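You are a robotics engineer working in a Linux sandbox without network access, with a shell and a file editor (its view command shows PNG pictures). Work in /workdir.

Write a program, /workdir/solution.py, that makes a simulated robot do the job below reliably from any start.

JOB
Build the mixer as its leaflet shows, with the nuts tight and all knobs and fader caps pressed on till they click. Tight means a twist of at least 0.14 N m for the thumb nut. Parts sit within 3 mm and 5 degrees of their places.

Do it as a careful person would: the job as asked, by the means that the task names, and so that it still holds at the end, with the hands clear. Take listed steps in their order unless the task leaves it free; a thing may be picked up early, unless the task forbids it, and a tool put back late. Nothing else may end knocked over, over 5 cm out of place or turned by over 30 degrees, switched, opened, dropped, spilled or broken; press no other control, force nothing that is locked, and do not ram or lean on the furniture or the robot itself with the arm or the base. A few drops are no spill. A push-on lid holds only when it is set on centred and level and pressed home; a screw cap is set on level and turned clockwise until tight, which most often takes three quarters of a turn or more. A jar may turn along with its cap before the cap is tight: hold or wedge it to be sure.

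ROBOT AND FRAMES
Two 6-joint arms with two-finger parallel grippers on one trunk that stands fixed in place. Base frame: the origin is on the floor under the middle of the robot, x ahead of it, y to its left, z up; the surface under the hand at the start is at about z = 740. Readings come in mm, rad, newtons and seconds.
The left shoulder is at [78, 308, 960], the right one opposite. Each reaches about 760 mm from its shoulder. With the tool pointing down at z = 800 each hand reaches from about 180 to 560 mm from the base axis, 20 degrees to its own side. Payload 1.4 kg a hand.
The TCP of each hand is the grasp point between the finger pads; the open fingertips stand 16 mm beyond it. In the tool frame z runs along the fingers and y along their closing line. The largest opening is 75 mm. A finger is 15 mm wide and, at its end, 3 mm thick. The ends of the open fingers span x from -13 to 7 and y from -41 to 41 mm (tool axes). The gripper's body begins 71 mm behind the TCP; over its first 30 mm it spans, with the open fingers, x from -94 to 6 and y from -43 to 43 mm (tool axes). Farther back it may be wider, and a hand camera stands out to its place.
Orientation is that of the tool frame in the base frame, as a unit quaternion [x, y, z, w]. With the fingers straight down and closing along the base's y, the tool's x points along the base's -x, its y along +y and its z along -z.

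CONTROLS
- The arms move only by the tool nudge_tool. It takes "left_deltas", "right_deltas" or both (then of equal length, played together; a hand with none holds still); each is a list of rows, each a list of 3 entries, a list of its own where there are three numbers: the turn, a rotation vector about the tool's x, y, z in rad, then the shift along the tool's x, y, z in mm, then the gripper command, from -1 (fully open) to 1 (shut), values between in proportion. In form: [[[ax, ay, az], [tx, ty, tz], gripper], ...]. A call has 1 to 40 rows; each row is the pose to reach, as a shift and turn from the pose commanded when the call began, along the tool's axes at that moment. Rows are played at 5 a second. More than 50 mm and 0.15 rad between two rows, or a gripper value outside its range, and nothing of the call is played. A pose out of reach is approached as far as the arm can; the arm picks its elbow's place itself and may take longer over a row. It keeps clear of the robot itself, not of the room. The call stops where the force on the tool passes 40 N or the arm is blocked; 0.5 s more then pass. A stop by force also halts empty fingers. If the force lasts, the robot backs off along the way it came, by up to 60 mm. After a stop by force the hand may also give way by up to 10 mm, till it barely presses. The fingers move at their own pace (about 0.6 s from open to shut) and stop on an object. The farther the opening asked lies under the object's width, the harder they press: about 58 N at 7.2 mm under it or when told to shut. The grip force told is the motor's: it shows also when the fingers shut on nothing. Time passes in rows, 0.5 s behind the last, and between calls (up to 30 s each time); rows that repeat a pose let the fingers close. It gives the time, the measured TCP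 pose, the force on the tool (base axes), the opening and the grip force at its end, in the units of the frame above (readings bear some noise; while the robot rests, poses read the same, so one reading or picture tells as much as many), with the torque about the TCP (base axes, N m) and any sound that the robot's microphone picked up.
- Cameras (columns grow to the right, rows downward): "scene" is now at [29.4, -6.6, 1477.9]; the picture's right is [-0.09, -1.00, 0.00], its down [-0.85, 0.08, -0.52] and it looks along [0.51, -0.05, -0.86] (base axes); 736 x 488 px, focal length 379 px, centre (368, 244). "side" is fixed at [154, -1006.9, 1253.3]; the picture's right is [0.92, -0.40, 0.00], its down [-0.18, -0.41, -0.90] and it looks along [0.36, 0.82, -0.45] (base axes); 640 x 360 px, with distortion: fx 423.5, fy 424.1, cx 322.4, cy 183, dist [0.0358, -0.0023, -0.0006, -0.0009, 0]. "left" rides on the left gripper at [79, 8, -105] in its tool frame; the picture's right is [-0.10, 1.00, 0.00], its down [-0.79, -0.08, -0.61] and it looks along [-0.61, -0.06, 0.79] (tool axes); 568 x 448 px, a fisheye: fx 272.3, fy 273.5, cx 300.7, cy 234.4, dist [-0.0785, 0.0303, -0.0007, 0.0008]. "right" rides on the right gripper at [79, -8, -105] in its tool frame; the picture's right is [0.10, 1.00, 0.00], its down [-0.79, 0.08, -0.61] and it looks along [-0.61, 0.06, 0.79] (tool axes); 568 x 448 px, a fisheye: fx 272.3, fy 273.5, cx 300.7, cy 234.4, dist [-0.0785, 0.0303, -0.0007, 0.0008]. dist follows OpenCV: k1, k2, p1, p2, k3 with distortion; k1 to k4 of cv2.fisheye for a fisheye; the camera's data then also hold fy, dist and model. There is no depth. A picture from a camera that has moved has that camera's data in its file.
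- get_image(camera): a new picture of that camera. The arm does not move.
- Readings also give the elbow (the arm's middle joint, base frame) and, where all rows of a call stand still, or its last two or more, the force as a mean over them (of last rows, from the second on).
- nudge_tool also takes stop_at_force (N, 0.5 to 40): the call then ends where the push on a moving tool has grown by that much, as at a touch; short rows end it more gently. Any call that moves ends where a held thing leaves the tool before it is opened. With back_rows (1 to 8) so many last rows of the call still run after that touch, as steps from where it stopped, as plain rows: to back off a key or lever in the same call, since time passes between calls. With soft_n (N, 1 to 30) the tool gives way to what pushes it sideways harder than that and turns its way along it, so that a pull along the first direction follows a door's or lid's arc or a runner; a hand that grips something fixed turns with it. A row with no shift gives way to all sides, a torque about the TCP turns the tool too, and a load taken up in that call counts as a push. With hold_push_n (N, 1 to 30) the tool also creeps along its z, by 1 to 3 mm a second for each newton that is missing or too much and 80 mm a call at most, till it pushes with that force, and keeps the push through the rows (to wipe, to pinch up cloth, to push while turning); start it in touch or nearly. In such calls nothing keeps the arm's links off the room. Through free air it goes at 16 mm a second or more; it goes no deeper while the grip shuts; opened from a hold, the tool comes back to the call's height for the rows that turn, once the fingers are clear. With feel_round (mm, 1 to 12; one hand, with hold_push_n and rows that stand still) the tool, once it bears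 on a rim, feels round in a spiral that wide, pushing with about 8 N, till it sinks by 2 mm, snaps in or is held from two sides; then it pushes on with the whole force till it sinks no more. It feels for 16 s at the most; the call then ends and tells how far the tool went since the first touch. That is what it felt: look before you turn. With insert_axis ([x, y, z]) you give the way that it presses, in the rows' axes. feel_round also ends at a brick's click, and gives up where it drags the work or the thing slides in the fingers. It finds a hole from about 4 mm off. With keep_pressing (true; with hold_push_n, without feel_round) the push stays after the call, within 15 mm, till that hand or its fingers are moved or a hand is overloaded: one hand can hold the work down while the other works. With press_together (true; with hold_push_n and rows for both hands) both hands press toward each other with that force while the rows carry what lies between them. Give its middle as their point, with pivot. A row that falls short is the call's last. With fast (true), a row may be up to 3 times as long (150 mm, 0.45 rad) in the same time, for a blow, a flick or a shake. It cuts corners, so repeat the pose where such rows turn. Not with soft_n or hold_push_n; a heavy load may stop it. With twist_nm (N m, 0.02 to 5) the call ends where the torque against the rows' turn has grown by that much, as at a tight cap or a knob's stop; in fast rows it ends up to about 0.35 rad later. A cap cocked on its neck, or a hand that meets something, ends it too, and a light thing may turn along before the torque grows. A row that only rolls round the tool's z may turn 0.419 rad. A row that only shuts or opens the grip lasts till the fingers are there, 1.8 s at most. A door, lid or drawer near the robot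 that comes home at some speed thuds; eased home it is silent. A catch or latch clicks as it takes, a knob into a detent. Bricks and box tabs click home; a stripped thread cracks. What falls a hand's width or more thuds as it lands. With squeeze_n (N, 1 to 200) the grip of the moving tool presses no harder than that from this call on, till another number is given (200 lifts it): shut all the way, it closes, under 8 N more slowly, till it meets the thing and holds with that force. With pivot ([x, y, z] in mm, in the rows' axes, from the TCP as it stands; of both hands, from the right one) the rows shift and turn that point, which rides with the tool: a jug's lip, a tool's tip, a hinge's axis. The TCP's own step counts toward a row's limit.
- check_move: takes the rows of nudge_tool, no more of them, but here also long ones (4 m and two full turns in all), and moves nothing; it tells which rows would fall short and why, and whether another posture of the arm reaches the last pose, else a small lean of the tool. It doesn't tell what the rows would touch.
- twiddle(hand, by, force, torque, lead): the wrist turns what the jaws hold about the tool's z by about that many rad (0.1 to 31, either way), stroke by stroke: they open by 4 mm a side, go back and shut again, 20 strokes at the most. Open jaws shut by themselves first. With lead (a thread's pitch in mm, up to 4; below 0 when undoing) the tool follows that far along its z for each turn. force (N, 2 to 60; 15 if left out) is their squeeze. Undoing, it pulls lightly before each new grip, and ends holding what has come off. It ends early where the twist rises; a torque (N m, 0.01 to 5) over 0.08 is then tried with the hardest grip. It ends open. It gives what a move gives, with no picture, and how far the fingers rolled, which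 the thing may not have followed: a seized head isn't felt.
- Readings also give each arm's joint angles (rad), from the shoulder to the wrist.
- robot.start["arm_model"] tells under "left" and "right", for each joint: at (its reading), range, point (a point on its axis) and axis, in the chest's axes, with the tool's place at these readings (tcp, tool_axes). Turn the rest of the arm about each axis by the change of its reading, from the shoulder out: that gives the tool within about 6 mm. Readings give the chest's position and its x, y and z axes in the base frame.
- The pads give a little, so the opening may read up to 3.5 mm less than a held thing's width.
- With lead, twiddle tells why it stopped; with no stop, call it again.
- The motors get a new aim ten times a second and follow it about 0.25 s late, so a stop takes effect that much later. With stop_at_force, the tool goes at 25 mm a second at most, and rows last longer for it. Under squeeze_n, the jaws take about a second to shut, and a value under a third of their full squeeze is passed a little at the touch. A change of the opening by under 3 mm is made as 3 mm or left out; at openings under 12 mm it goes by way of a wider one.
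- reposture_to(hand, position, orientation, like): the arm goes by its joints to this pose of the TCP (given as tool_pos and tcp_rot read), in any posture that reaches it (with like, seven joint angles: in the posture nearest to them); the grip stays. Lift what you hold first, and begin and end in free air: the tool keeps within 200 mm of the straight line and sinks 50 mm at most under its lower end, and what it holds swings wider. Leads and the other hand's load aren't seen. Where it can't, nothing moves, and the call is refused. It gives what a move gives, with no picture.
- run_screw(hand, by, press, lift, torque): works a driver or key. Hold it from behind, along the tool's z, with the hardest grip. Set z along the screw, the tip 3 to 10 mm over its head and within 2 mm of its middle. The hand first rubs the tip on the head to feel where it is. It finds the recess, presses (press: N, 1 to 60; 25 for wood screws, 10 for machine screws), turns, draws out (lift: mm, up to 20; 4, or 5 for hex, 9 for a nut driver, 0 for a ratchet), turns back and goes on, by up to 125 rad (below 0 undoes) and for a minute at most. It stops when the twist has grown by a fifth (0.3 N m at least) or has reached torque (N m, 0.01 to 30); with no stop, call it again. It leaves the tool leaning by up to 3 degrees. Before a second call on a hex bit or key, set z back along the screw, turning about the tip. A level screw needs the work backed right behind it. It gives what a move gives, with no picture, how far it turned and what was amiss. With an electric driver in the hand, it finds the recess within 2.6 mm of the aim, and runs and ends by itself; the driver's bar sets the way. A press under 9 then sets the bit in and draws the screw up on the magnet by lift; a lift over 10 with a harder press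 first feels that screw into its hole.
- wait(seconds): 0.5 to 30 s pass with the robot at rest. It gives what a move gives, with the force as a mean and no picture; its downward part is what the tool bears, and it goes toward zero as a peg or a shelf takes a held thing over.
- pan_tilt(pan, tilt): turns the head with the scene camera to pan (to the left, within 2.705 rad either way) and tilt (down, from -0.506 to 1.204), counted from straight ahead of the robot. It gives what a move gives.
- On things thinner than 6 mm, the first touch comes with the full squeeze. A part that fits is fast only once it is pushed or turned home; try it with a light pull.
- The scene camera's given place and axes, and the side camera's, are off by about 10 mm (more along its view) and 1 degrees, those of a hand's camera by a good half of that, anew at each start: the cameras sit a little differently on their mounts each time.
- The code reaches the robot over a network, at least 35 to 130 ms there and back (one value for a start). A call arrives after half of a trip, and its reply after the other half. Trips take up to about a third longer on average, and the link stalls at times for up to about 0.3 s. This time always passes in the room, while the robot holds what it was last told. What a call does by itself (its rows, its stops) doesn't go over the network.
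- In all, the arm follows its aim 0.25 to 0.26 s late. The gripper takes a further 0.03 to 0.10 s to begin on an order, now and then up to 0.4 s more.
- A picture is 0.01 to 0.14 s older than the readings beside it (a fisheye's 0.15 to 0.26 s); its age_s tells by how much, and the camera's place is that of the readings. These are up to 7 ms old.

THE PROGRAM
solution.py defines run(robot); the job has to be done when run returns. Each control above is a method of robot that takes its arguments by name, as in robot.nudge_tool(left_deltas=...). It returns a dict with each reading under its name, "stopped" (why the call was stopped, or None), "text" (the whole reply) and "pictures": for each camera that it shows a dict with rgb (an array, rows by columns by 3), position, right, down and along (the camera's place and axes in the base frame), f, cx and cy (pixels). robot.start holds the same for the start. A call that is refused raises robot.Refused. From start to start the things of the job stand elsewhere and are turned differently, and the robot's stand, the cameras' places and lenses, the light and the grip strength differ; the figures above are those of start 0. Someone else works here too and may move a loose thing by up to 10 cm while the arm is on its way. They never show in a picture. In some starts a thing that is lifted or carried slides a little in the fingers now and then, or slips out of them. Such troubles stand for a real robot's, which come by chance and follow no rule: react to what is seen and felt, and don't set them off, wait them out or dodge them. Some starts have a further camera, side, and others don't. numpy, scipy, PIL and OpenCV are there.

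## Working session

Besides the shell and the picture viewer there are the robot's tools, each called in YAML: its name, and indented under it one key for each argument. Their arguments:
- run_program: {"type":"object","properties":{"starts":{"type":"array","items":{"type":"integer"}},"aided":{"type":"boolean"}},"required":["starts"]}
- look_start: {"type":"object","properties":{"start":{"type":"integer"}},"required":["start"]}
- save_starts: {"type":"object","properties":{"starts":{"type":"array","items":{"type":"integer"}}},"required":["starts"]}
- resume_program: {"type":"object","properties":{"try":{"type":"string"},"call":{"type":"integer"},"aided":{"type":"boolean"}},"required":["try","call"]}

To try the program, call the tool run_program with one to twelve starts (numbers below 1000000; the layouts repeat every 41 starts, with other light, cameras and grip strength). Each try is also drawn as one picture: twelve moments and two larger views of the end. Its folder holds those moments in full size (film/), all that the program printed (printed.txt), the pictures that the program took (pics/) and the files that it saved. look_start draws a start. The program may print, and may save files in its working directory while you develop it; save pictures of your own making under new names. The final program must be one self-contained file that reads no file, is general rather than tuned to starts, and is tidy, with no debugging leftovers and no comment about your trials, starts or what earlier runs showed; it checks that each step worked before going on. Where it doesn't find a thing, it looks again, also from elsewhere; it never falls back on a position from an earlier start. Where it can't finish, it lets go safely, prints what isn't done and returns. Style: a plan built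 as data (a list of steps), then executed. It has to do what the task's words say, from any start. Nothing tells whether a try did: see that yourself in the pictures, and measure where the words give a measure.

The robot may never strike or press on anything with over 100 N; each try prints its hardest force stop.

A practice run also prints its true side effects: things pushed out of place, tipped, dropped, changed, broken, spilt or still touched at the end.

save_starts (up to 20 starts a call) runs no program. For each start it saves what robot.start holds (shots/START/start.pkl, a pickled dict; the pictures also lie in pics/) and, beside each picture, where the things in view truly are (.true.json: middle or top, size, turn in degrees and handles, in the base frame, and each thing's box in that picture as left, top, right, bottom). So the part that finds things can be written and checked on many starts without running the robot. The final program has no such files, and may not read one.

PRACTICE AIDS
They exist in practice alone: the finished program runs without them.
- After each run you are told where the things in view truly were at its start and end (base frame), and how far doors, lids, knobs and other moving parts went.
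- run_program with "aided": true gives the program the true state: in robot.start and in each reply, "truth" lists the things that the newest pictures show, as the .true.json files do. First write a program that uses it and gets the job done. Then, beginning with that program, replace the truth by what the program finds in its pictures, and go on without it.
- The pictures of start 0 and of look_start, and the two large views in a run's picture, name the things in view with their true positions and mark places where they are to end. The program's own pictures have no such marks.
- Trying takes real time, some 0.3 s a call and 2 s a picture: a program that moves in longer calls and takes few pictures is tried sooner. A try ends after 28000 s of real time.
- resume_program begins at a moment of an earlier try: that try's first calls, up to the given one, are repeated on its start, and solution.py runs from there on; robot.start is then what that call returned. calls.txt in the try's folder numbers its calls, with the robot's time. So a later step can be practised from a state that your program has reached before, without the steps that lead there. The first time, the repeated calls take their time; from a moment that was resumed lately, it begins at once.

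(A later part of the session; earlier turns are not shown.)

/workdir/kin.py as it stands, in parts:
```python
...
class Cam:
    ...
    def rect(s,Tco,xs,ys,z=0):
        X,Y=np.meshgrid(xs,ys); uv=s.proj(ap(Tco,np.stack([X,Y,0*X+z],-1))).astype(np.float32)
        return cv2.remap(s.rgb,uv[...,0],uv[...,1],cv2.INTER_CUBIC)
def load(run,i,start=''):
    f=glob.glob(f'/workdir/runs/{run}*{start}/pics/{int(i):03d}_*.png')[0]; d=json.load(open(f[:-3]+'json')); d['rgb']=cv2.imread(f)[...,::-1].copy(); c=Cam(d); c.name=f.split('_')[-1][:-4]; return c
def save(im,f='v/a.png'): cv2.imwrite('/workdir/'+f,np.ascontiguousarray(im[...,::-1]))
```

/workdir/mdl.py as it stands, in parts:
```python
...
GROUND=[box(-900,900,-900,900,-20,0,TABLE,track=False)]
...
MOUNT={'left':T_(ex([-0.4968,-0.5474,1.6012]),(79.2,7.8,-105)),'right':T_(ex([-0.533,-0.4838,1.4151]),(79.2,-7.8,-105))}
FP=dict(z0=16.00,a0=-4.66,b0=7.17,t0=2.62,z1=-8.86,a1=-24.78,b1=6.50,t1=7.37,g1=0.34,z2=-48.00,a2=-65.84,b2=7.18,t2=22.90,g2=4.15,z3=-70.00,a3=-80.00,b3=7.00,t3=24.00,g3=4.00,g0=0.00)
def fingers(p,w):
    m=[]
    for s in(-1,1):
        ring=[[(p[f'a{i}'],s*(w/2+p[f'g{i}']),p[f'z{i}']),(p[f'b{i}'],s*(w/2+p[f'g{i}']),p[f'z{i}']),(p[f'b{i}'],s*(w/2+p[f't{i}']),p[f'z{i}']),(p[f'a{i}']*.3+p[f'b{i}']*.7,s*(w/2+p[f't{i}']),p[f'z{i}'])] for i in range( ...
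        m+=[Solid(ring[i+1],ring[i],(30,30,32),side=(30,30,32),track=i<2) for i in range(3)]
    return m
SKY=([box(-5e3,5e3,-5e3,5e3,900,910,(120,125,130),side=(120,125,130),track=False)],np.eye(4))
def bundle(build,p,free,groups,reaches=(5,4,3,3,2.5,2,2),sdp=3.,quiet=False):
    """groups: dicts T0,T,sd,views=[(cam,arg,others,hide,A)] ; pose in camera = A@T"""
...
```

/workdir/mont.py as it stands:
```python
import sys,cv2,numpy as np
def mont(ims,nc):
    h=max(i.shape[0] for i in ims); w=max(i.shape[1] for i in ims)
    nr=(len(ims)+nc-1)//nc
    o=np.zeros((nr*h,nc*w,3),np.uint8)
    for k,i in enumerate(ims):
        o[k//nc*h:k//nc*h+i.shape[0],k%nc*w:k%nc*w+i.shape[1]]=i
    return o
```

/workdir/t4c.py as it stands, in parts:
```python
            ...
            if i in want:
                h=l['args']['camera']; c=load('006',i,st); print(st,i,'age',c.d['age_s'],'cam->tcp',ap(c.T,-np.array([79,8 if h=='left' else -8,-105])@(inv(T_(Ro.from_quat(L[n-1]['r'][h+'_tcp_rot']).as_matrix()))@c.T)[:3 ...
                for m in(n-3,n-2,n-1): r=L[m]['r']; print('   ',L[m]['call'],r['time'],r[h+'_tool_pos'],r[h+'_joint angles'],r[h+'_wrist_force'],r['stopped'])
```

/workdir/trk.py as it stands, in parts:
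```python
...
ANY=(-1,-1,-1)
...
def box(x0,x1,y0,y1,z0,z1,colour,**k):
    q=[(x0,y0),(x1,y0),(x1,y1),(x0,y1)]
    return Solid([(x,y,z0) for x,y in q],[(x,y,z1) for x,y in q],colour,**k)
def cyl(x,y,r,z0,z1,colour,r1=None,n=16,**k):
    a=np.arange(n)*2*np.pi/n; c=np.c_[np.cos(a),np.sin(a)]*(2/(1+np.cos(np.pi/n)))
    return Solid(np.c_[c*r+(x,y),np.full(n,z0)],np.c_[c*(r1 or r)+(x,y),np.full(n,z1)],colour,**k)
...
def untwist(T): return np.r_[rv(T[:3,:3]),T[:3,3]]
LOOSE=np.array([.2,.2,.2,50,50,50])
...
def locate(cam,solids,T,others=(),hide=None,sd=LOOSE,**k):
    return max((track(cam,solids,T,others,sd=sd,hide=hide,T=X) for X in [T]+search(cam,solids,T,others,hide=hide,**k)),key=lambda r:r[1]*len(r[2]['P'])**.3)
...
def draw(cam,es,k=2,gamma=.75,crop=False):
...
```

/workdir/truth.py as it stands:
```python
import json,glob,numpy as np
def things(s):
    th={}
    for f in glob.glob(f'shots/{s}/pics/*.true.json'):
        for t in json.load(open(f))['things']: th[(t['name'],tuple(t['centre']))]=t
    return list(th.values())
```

View /workdir/v/a.png

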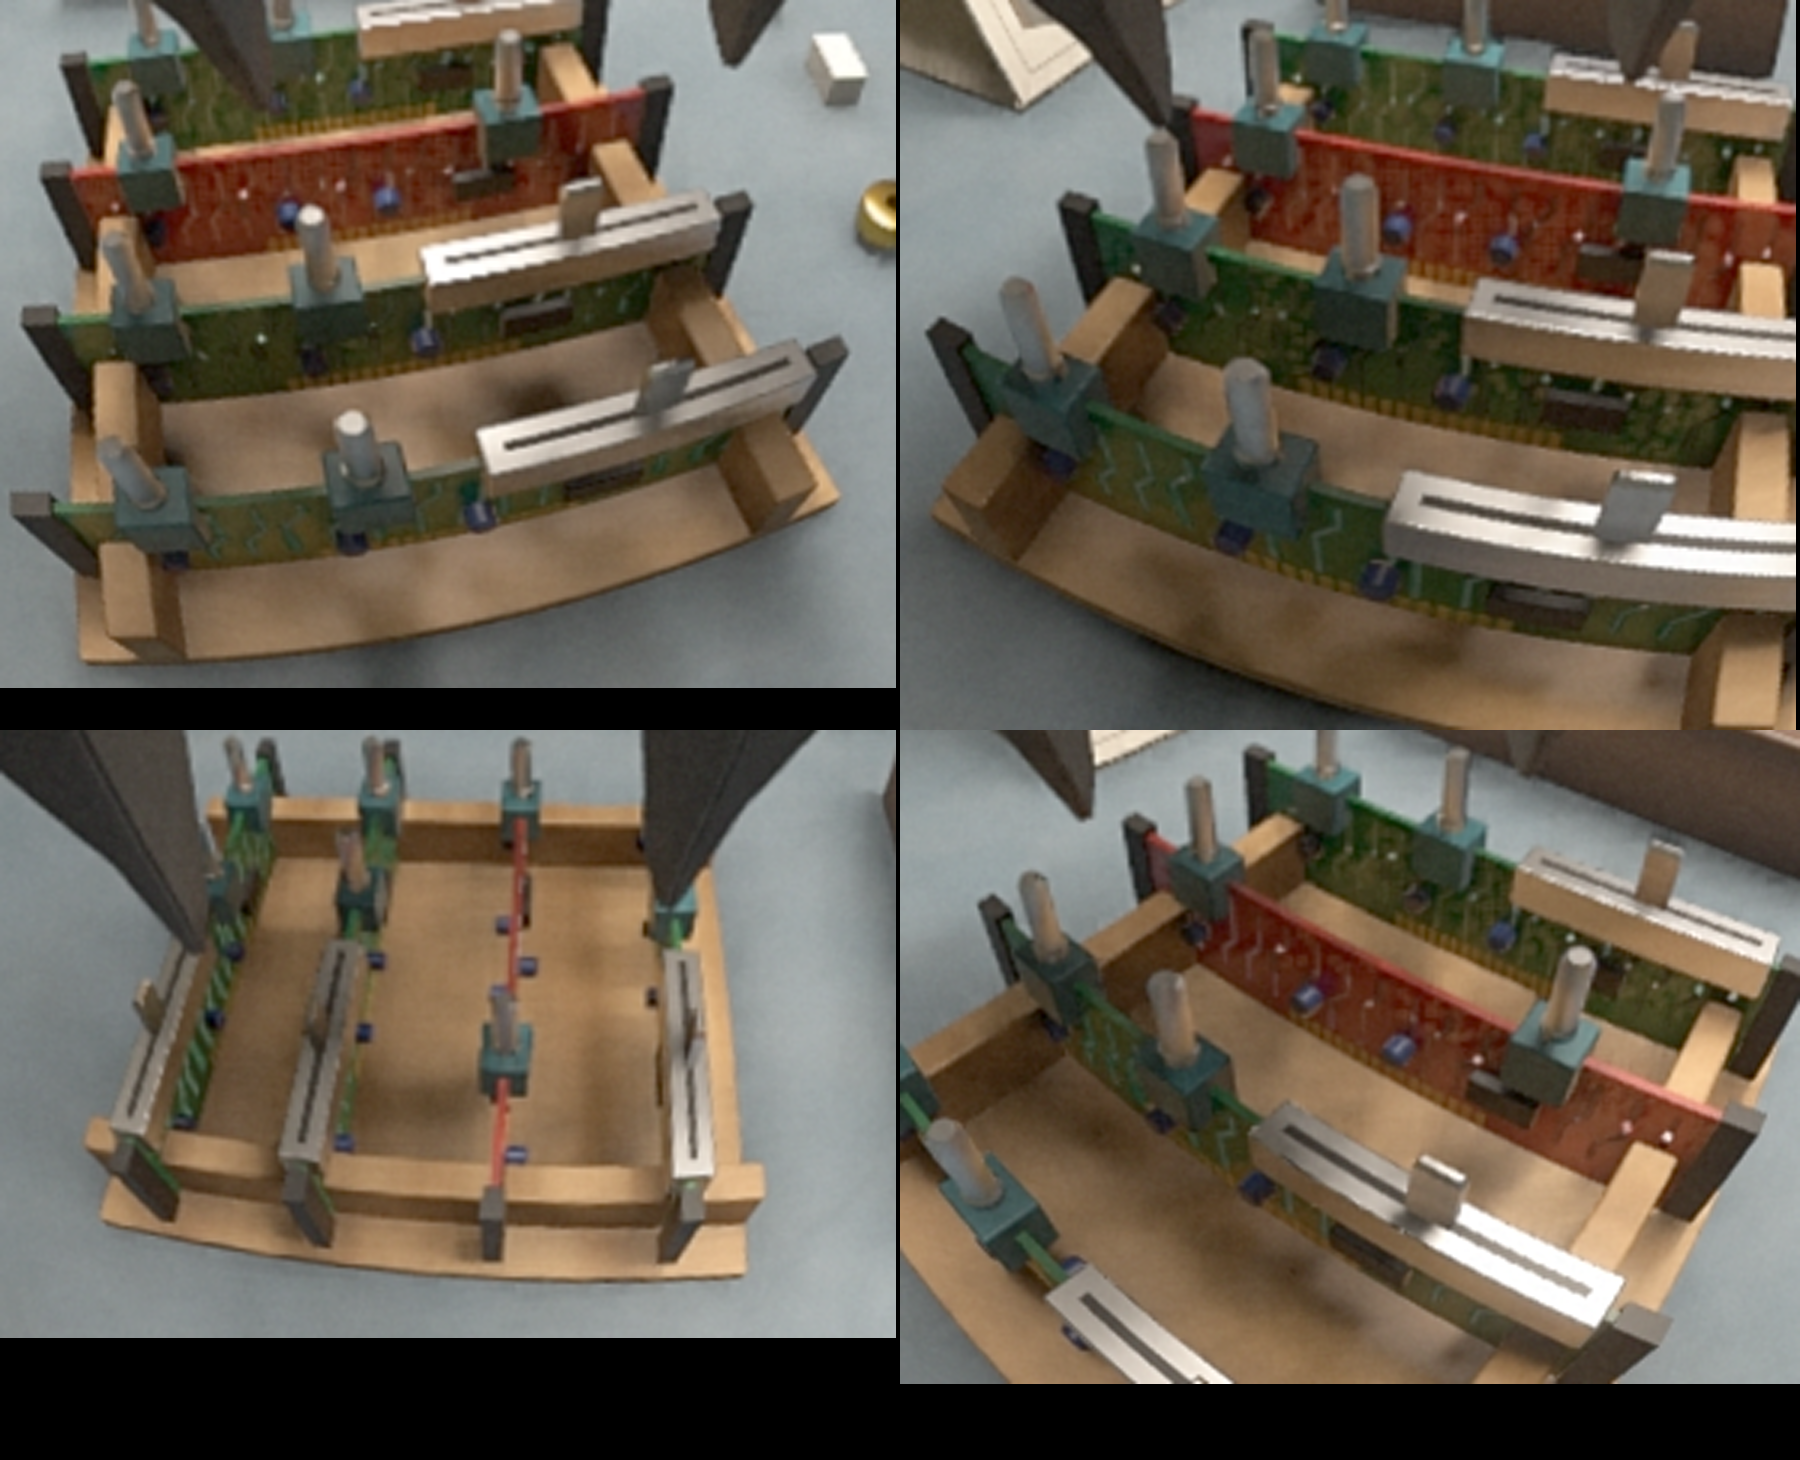

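```bash
cd /workdir; cat >> mdl.py <<'E'
KP=dict(rw=2.3,r0=72,r1=80,rh=38,rb=0,bw=.8,bh=36,pw=6,pl=6.5,p0=28,p1=40,sr=3,st=60,fw=5,f0=-70,f1=-6,fz=32,fh=40,lw=1,ll=4,ly=-38,lt=54,
        dx=44,zb=6,bx=84,by=78,c0=58,c1=66,ch=24,cx=84,slot=2,yg=52,yt=14,ym=-36)
STEEL=(170,165,160)
def card(p,main,x=0,z=0):
    m=[box(x-p['bw'],x+p['bw'],-p['r0'],p['r0'],z+p['rb'],z+p['bh'],(200,75,65) if main else (70,125,75),side=(125,38,25) if main else (40,58,25))]
    m+=[box(x-p['rw'],x+p['rw'],s*p['r0'],s*p['r1'],z+p['rb'],z+p['rh'],(62,60,60),side=(38,35,35)) for s in(-1,1)]
    for y in(p['yg'],p['ym'] if main else p['yt']):
        m+=[box(x-p['pw'],x+p['pw'],y-p['pl'],y+p['pl'],z+p['p0'],z+p['p1'],(55,90,95),side=(40,58,52)),cyl(x,y,p['sr'],z+p['p1'],z+p['st'],STEEL,side=(125,115,105),n=10)]
    if not main:
        m+=[box(x-p['fw'],x+p['fw'],p['f0'],p['f1'],z+p['fz'],z+p['fh'],ANY,side=ANY),box(x-p['lw'],x+p['lw'],p['ly']-p['ll'],p['ly']+p['ll'],z+p['fh'],z+p['lt'],ANY,side=ANY)]
    return m
def rackonly(p):
    m=[box(-p['bx'],p['bx'],-p['by'],p['by'],0,p['zb'],(155,115,75))]
    xs=[-p['cx']-p['slot']]+[p['dx']*k for k in(-1.5,-.5,.5,1.5)]+[p['cx']+p['slot']]
    return m+[box(a+p['slot'],b-p['slot'],s*p['c0'],s*p['c1'],p['zb'],p['ch'],(190,140,90),side=(110,70,35)) for a,b in zip(xs,xs[1:]) for s in(-1,1)]
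def rack(p): return rackonly(p)+[b for k in(-1.5,-.5,.5,1.5) for b in card(p,k==.5,p['dx']*k,p['zb'])]
HIDE=np.zeros((448,568),bool); HIDE[325:]=True
SDM=np.array([.008,.008,.008,5,5,5])
def mount(c,h,w=74.9): return locate(c,fingers(FP,w),inv(MOUNT[h]),[SKY],sd=SDM,hide=HIDE,shift=30,roll=0,zoom=.1)
E
cat > t6.py <<'E'
from mdl import *
from mont import mont
from truth import things
import pickle
for s in range(25):
    t=[x for x in things(s) if 'card' in x['name']]; m=[x for x in t if 'main' in x['name']]
    if s==0: print(m)
    if m: m=m[0]; print(s,sorted(int(round((rz(-m['turn'] if 'turn' in m else -m['yaw'])@(np.array(x['centre'])-m['centre']))[0])) for x in t),{x.get('turn',x.get('yaw')) for x in t},end='; ')
E
python t6.py; cat t4b.py | head -30
```

```text
[{'name': 'main card', 'centre': [628.0, 160.0, 776.0], 'size': [12.0, 160.0, 60.0], 'yaw': -92.0, 'tilt': 0, 'foot_top_z': [746.0, 806.0]}]
0 [-88, -44, 0, 44] {-92.0}; 1 [-88, -44, 0, 44] {-90.0}; 2 [-88, -44, 0, 44] {-85.0}; 3 [-88, -44, 0, 44] {-92.0}; 4 [-88, -44, 0, 44] {-89.0}; 5 [-88, -44, 0, 43] {-85.0}; 6 [-88, -44, 0, 44] {-92.0}; 7 [-88, -44, 0, 44] {-92.0}; 8 [-88, -44, 0, 43] {-92.0}; 9 [-88, -44, 0, 44] {-82.0}; 10 [-88, -43, 0, 44] {-75.0}; 11 [-87, -43, 0, 44] {-95.0}; 12 [-88, -44, 0, 44] {-85.0}; 13 [-88, -44, 0, 45] {-124.0}; 14 [-88, -44, 0, 43] {-93.0}; 15 [-87, -44, 0, 44] {-103.0}; 16 [-87, -43, 0, 44] {-95.0}; 17 [-88, -44, 0, 44] {-92.0}; 18 [-88, -44, 0, 45] {-81.0}; 19 [-88, -44, 0, 44] {-92.0}; 20 [-88, -44, 0, 44] {-69.0}; 21 [-88, -43, 0, 44] {-75.0}; 22 [-88, -43, 0, 45] {-81.0}; 23 [-88, -44, 0, 44] {-92.0}; 24 [-88, -43, 0, 45] {-105.0}; exec(open('t4.py').read().split("        if st=='start12': print")[0]+'''
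        print(st,h)
        for qq,Tt,X,T,Two,Tc,i in sorted(D,key=lambda d:d[0][5]):
            X0=np.eye(4); X0[:3,:3]=X[:3,:3]; X0[:3,3]=[79,8 if h=='left' else -8,-105]
            Tr=Tc@inv(X0); Ttr=Two@inv(T)@inv(X0)
            print(i,qq,'world dp',(Ttr[:3,3]-Tr[:3,3]).round(1),'dr',np.degrees(rv(Ttr[:3,:3]@Tr[:3,:3].T)).round(1),'tool dp',(inv(Tr)@Ttr)[:3,3].round(1),'dr',np.degrees(rv(Tr[:3,:3].T@Ttr[:3,:3])).round(1))
''')
```

```bash
cd /workdir; cat > t6.py <<'E'
from mdl import *
from mont import mont
from truth import things
import pickle
gs=[]; I=np.eye(4); p=dict(KP); M=rack(p)
for s in(12,24):
    m=[x for x in things(s) if 'main' in x['name']][0]; Two=T_(rz(m['yaw']),m['centre'][:2]+[740])@T_(p=(-22,0,0))
    st=pickle.load(open(f'shots/{s}/start.pkl','rb')); Tm,q,_=mount(Cam(st['pictures']['left']),'left'); o=[(fingers(FP,74.9),Tm)]; corr=inv(Tm)@inv(MOUNT['left'])
    for i in(7,12,16,21,26,30,35,39,44,48,53,58,62,67):
        c=load('006',i,f'start{s}'); T0=inv(c.T)@Two
        T,q,e=locate(c,M+GROUND,T0,o,HIDE,shift=60,keep=4)
        gs.append(dict(T0=T,T=T,sd=LOOSE,q=q,views=[(c,(),o,HIDE,I)],es=[e]))
print(np.array([g['q'] for g in gs]))
pickle.dump(gs,open('gs.pkl','wb'))
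save(mont([cv2.resize(draw(g['views'][0][0],g['es'],2,crop=True),(450,330)) for g in gs[:16]],4))
E
time python t6.py
```

```text
[0.56 0.57 0.57 0.52 0.51 0.51 0.51 0.53 0.57 0.5  0.6  0.47 0.55 0.51 0.46 0.57 0.52 0.52 0.51 0.59 0.55 0.51 0.52 0.43 0.56 0.37 0.44 0.59]
real	0m19.216s
user	0m17.748s
sys	0m2.035s
```

View /workdir/v/a.png

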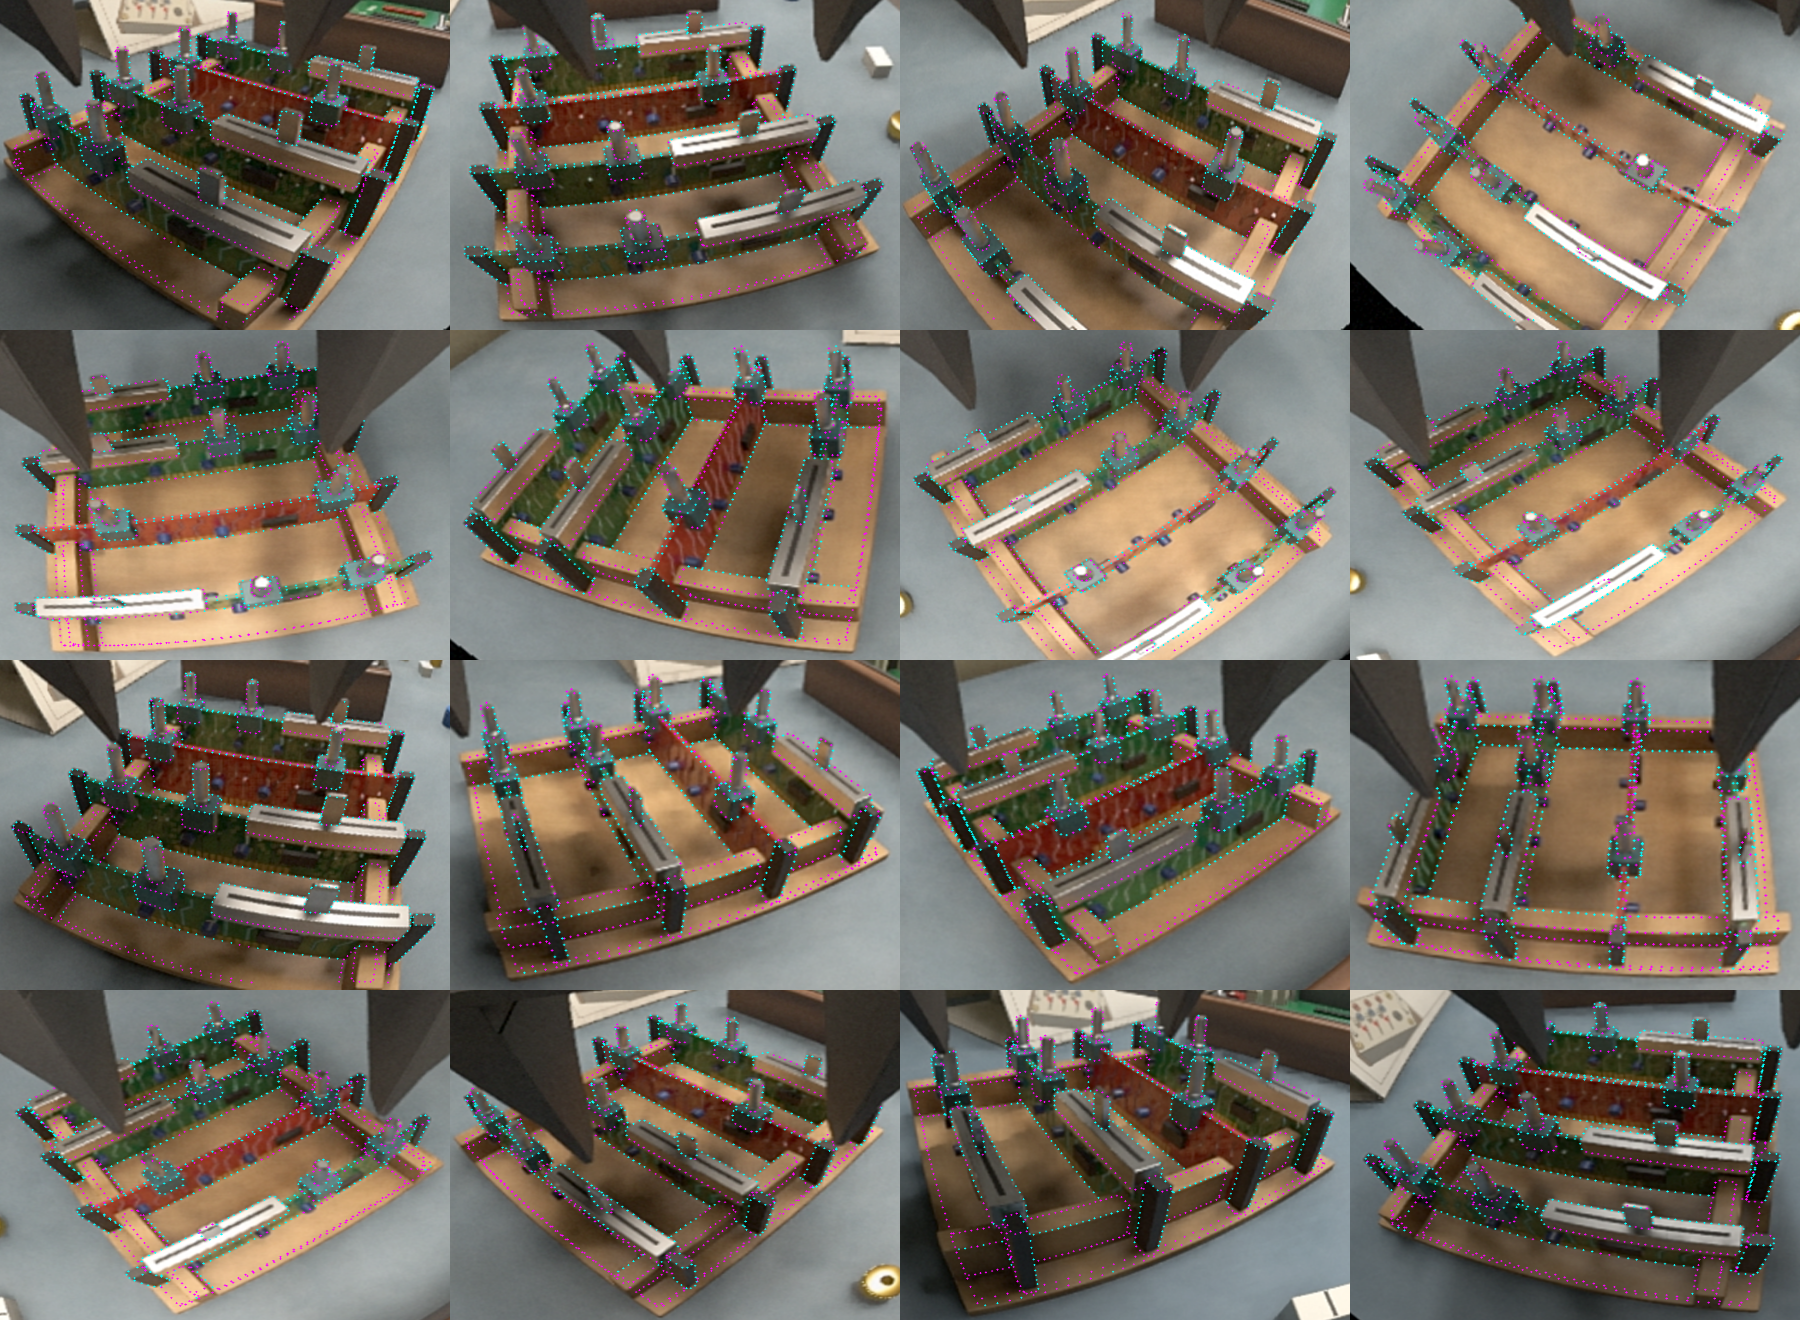

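```bash
cd /workdir; cat > t7.py <<'E'
from mdl import *
from mont import mont
import pickle
gs=pickle.load(open('gs.pkl','rb')); p=dict(KP); p.update(bx=89,by=80,cx=89,c0=60,c1=68,st=58,slot=2)
def b(p): return rack(p)+GROUND
p=bundle(b,p,[k for k in p if k not in('dx','rb','yg','yt','ym')],gs,reaches=(6,5,4,3,3,2.5,2,2),quiet=False)
pickle.dump(gs,open('gs2.pkl','wb'))
save(mont([cv2.resize(draw(g['views'][0][0],g['es'],3,crop=True),(800,560),interpolation=cv2.INTER_AREA) for g in [gs[i] for i in(1,5,15,25)]],2))
E
time python t7.py
```

```text
q 0.54 step 4.09
q 0.754 step 1.13
q 0.786 step 0.28
q 0.793 step 0.1
q 0.794 step 0.02
q 0.795 step 0.03
q 0.795 step 0.04
q 0.796 step 0.02
dict(rw=2.40,r0=72.16,r1=79.79,rh=37.17,rb=0.00,bw=1.26,bh=35.14,pw=5.81,pl=6.88,p0=25.98,p1=38.84,sr=2.46,st=59.33,fw=4.69,f0=-69.85,f1=-6.20,fz=27.97,fh=39.19,lw=1.18,ll=3.92,ly=-38.07,lt=54.30,dx=44.00,zb=5.54,bx=88.35,by=83.11,c0=59.15,c1=68.85,ch=25.42,cx=87.81,slot=1.56,yg=52.00,yt=14.00,ym=-36.00)
{}
real	0m8.310s
user	0m12.876s
sys	0m1.248s
```

View /workdir/v/a.png

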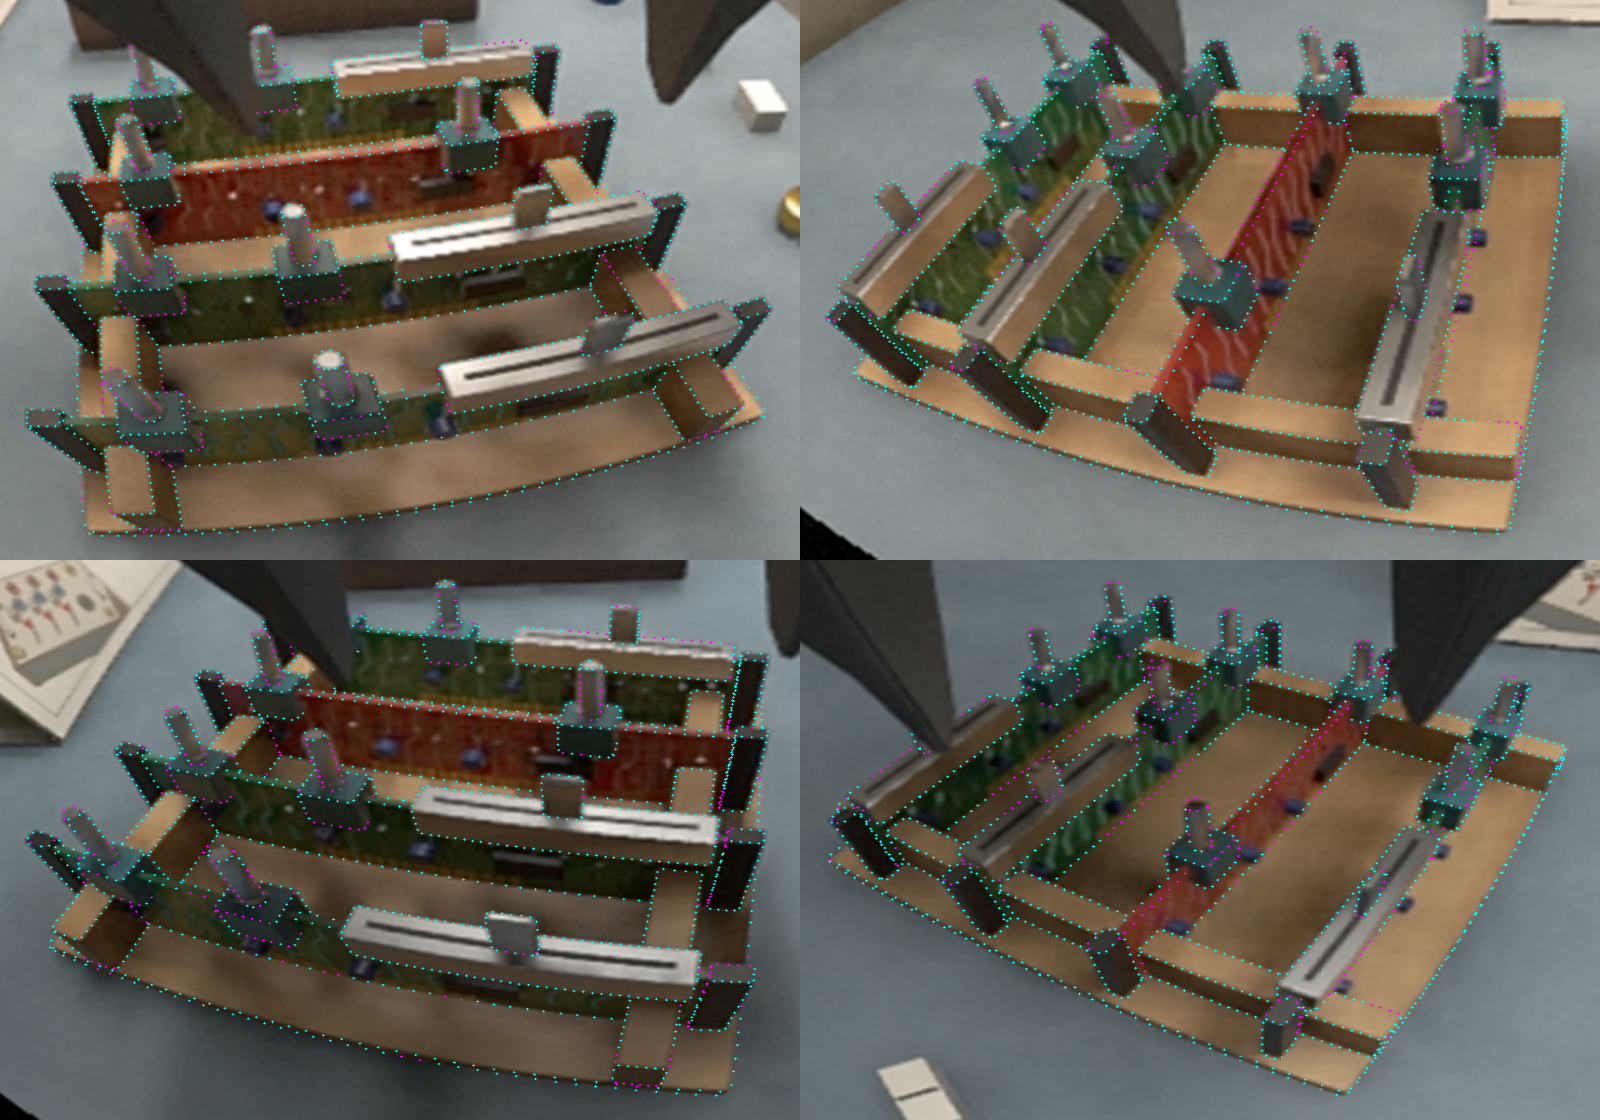

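```bash
cd /workdir; sed -i 's/^KP=.*/KP=dict(rw=2.40,r0=72.1,r1=79.9,rh=37.7,rb=0.00,bw=1.26,bh=35.7,pw=5.85,pl=6.9,p0=26.6,p1=39.5,sr=2.5,st=59.9,fw=4.7,f0=-69.9,f1=-6.1,fz=28.6,fh=39.7,lw=1.18,ll=3.95,ly=-38,lt=54.9,/; s/^        dx=44,zb=6.*/        dx=44,zb=6,bx=88.2,by=83.1,c0=59.1,c1=68.9,ch=26,cx=87.9,slot=1.56,yg=52,yt=14,ym=-36)/' mdl.py
cat > t8.py <<'E'
from mdl import *
import pickle
from truth import things
st=pickle.load(open('shots/0/start.pkl','rb'))
for h in('left','right'):
    k=Kin(st,h); q=np.zeros(6); T=np.eye(4)
    for i in range(6):
        print(h,i,'ax',(T[:3,:3]@k.ax[i]).round(3),'pt',ap(T,k.pt[i]),k.rng[i]); R=rot(k.ax[i],q[i]-k.at[i]); T=T@T_(R,k.pt[i]-R@k.pt[i])
    print((T@k.T0).round(3)); print('chk',(inv(k.fk(np.array(st[h+'_joint angles'])[J])[0])@T_(Ro.from_quat(st[h+'_tcp_rot']).as_matrix(),st[h+'_tool_pos']))[:3,3])
print([k for k in st.keys()])
import json
L=[json.loads(l) for l in open('runs/006_start12/log.jsonl')]
k=Kin(pickle.load(open('shots/12/start.pkl','rb')),'left')
D=np.array([untwist(inv(k.fk(np.array(l['r']['left_joint angles'])[J])[0])@T_(Ro.from_quat(l['r']['left_tcp_rot']).as_matrix(),l['r']['left_tool_pos'])) for l in L if 'left_tool_pos' in l['r']]); D[:,:3]*=57.3
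print(D.mean(0),D.std(0),abs(D).max(0))
ims=[]
for s in range(25):
    st=pickle.load(open(f'shots/{s}/start.pkl','rb')); c=Cam(st['pictures']['scene'])
    im=c.rect(inv(c.T),np.arange(760,-761,-4.),np.arange(1000,150,-4.),0) if 0 else c.rect(inv(c.T)@T_(rz(-90),(0,0,740)),np.arange(-680,760,4.),np.arange(1000,150,-4.))
    cv2.putText(im,str(s),(3,200),0,.6,(255,255,0),2); cv2.rectangle(im,(int((680-138)/4),int((1000-457-92)/4)),(int((680+138)/4),int((1000-457+92)/4)),(255,0,255),1); ims.append(im)
from mont import mont
save(mont(ims,5))
E
python t8.py
```

```text
left 0 ax [ 0.  0. -1.] pt [ 60.  300.  919.1] [-2.58  3.02]
left 1 ax [0. 1. 0.] pt [ 80.   299.96 960.  ] [-1.54  2.06]
left 2 ax [0. 1. 0.] pt [  80.01  300.01 1224.  ] [0.03 3.05]
left 3 ax [ 0.  1. -0.] pt [  20.    299.94 1468.99] [-1.54  1.54]
left 4 ax [-1.  0. -0.] pt [ -19.55  299.98 1543.01] [0.03 3.11]
left 5 ax [0. 1. 0.] pt [  19.99  264.7  1543.06] [-2.06  2.06]
[[   1.     -0.     -0.     64.01]
 [  -0.     -0.     -1.    133.67]
 [   0.      1.     -0.   1543.02]
 [   0.      0.      0.      1.  ]]
chk [ 0.12 -0.13  0.23]
right 0 ax [0. 0. 1.] pt [  60.  -300.   919.1] [-2.58  3.02]
right 1 ax [0. 1. 0.] pt [  80.01 -300.02  960.  ] [-1.54  2.06]
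right 2 ax [0. 1. 0.] pt [  79.98 -300.02 1223.97] [0.03 3.05]
right 3 ax [ 0.  1. -0.] pt [  19.99 -299.99 1469.07] [-1.54  1.54]
right 4 ax [ 1. -0.  0.] pt [ -19.47 -300.02 1543.08] [0.03 3.11]
right 5 ax [ 0.  1. -0.] pt [  20.08 -264.74 1543.11] [-2.06  2.06]
[[   1.      0.      0.     64.02]
 [  -0.     -0.      1.   -133.81]
 [   0.     -1.     -0.   1543.06]
 [   0.      0.      0.      1.  ]]
chk [ 0.15 -0.28  0.18]
['stopped', 'text', 'time', 'left_tool_pos', 'left_tcp_rot', 'left_wrist_force', 'left_torque', 'left_opening', 'left_gripper_force', 'left_joint angles', 'left_elbow', 'right_tool_pos', 'right_tcp_rot', 'right_wrist_force', 'right_torque', 'right_opening', 'right_gripper_force', 'right_joint angles', 'right_elbow', 'chest position', 'chest axes', 'head pan, tilt', 'pictures', 'arm_model']
[ 0.    0.03  0.04  0.05 -0.03 -0.07] [0.06 0.08 0.07 0.26 0.24 0.24] [0.2  0.21 0.14 0.82 0.96 0.92]
```

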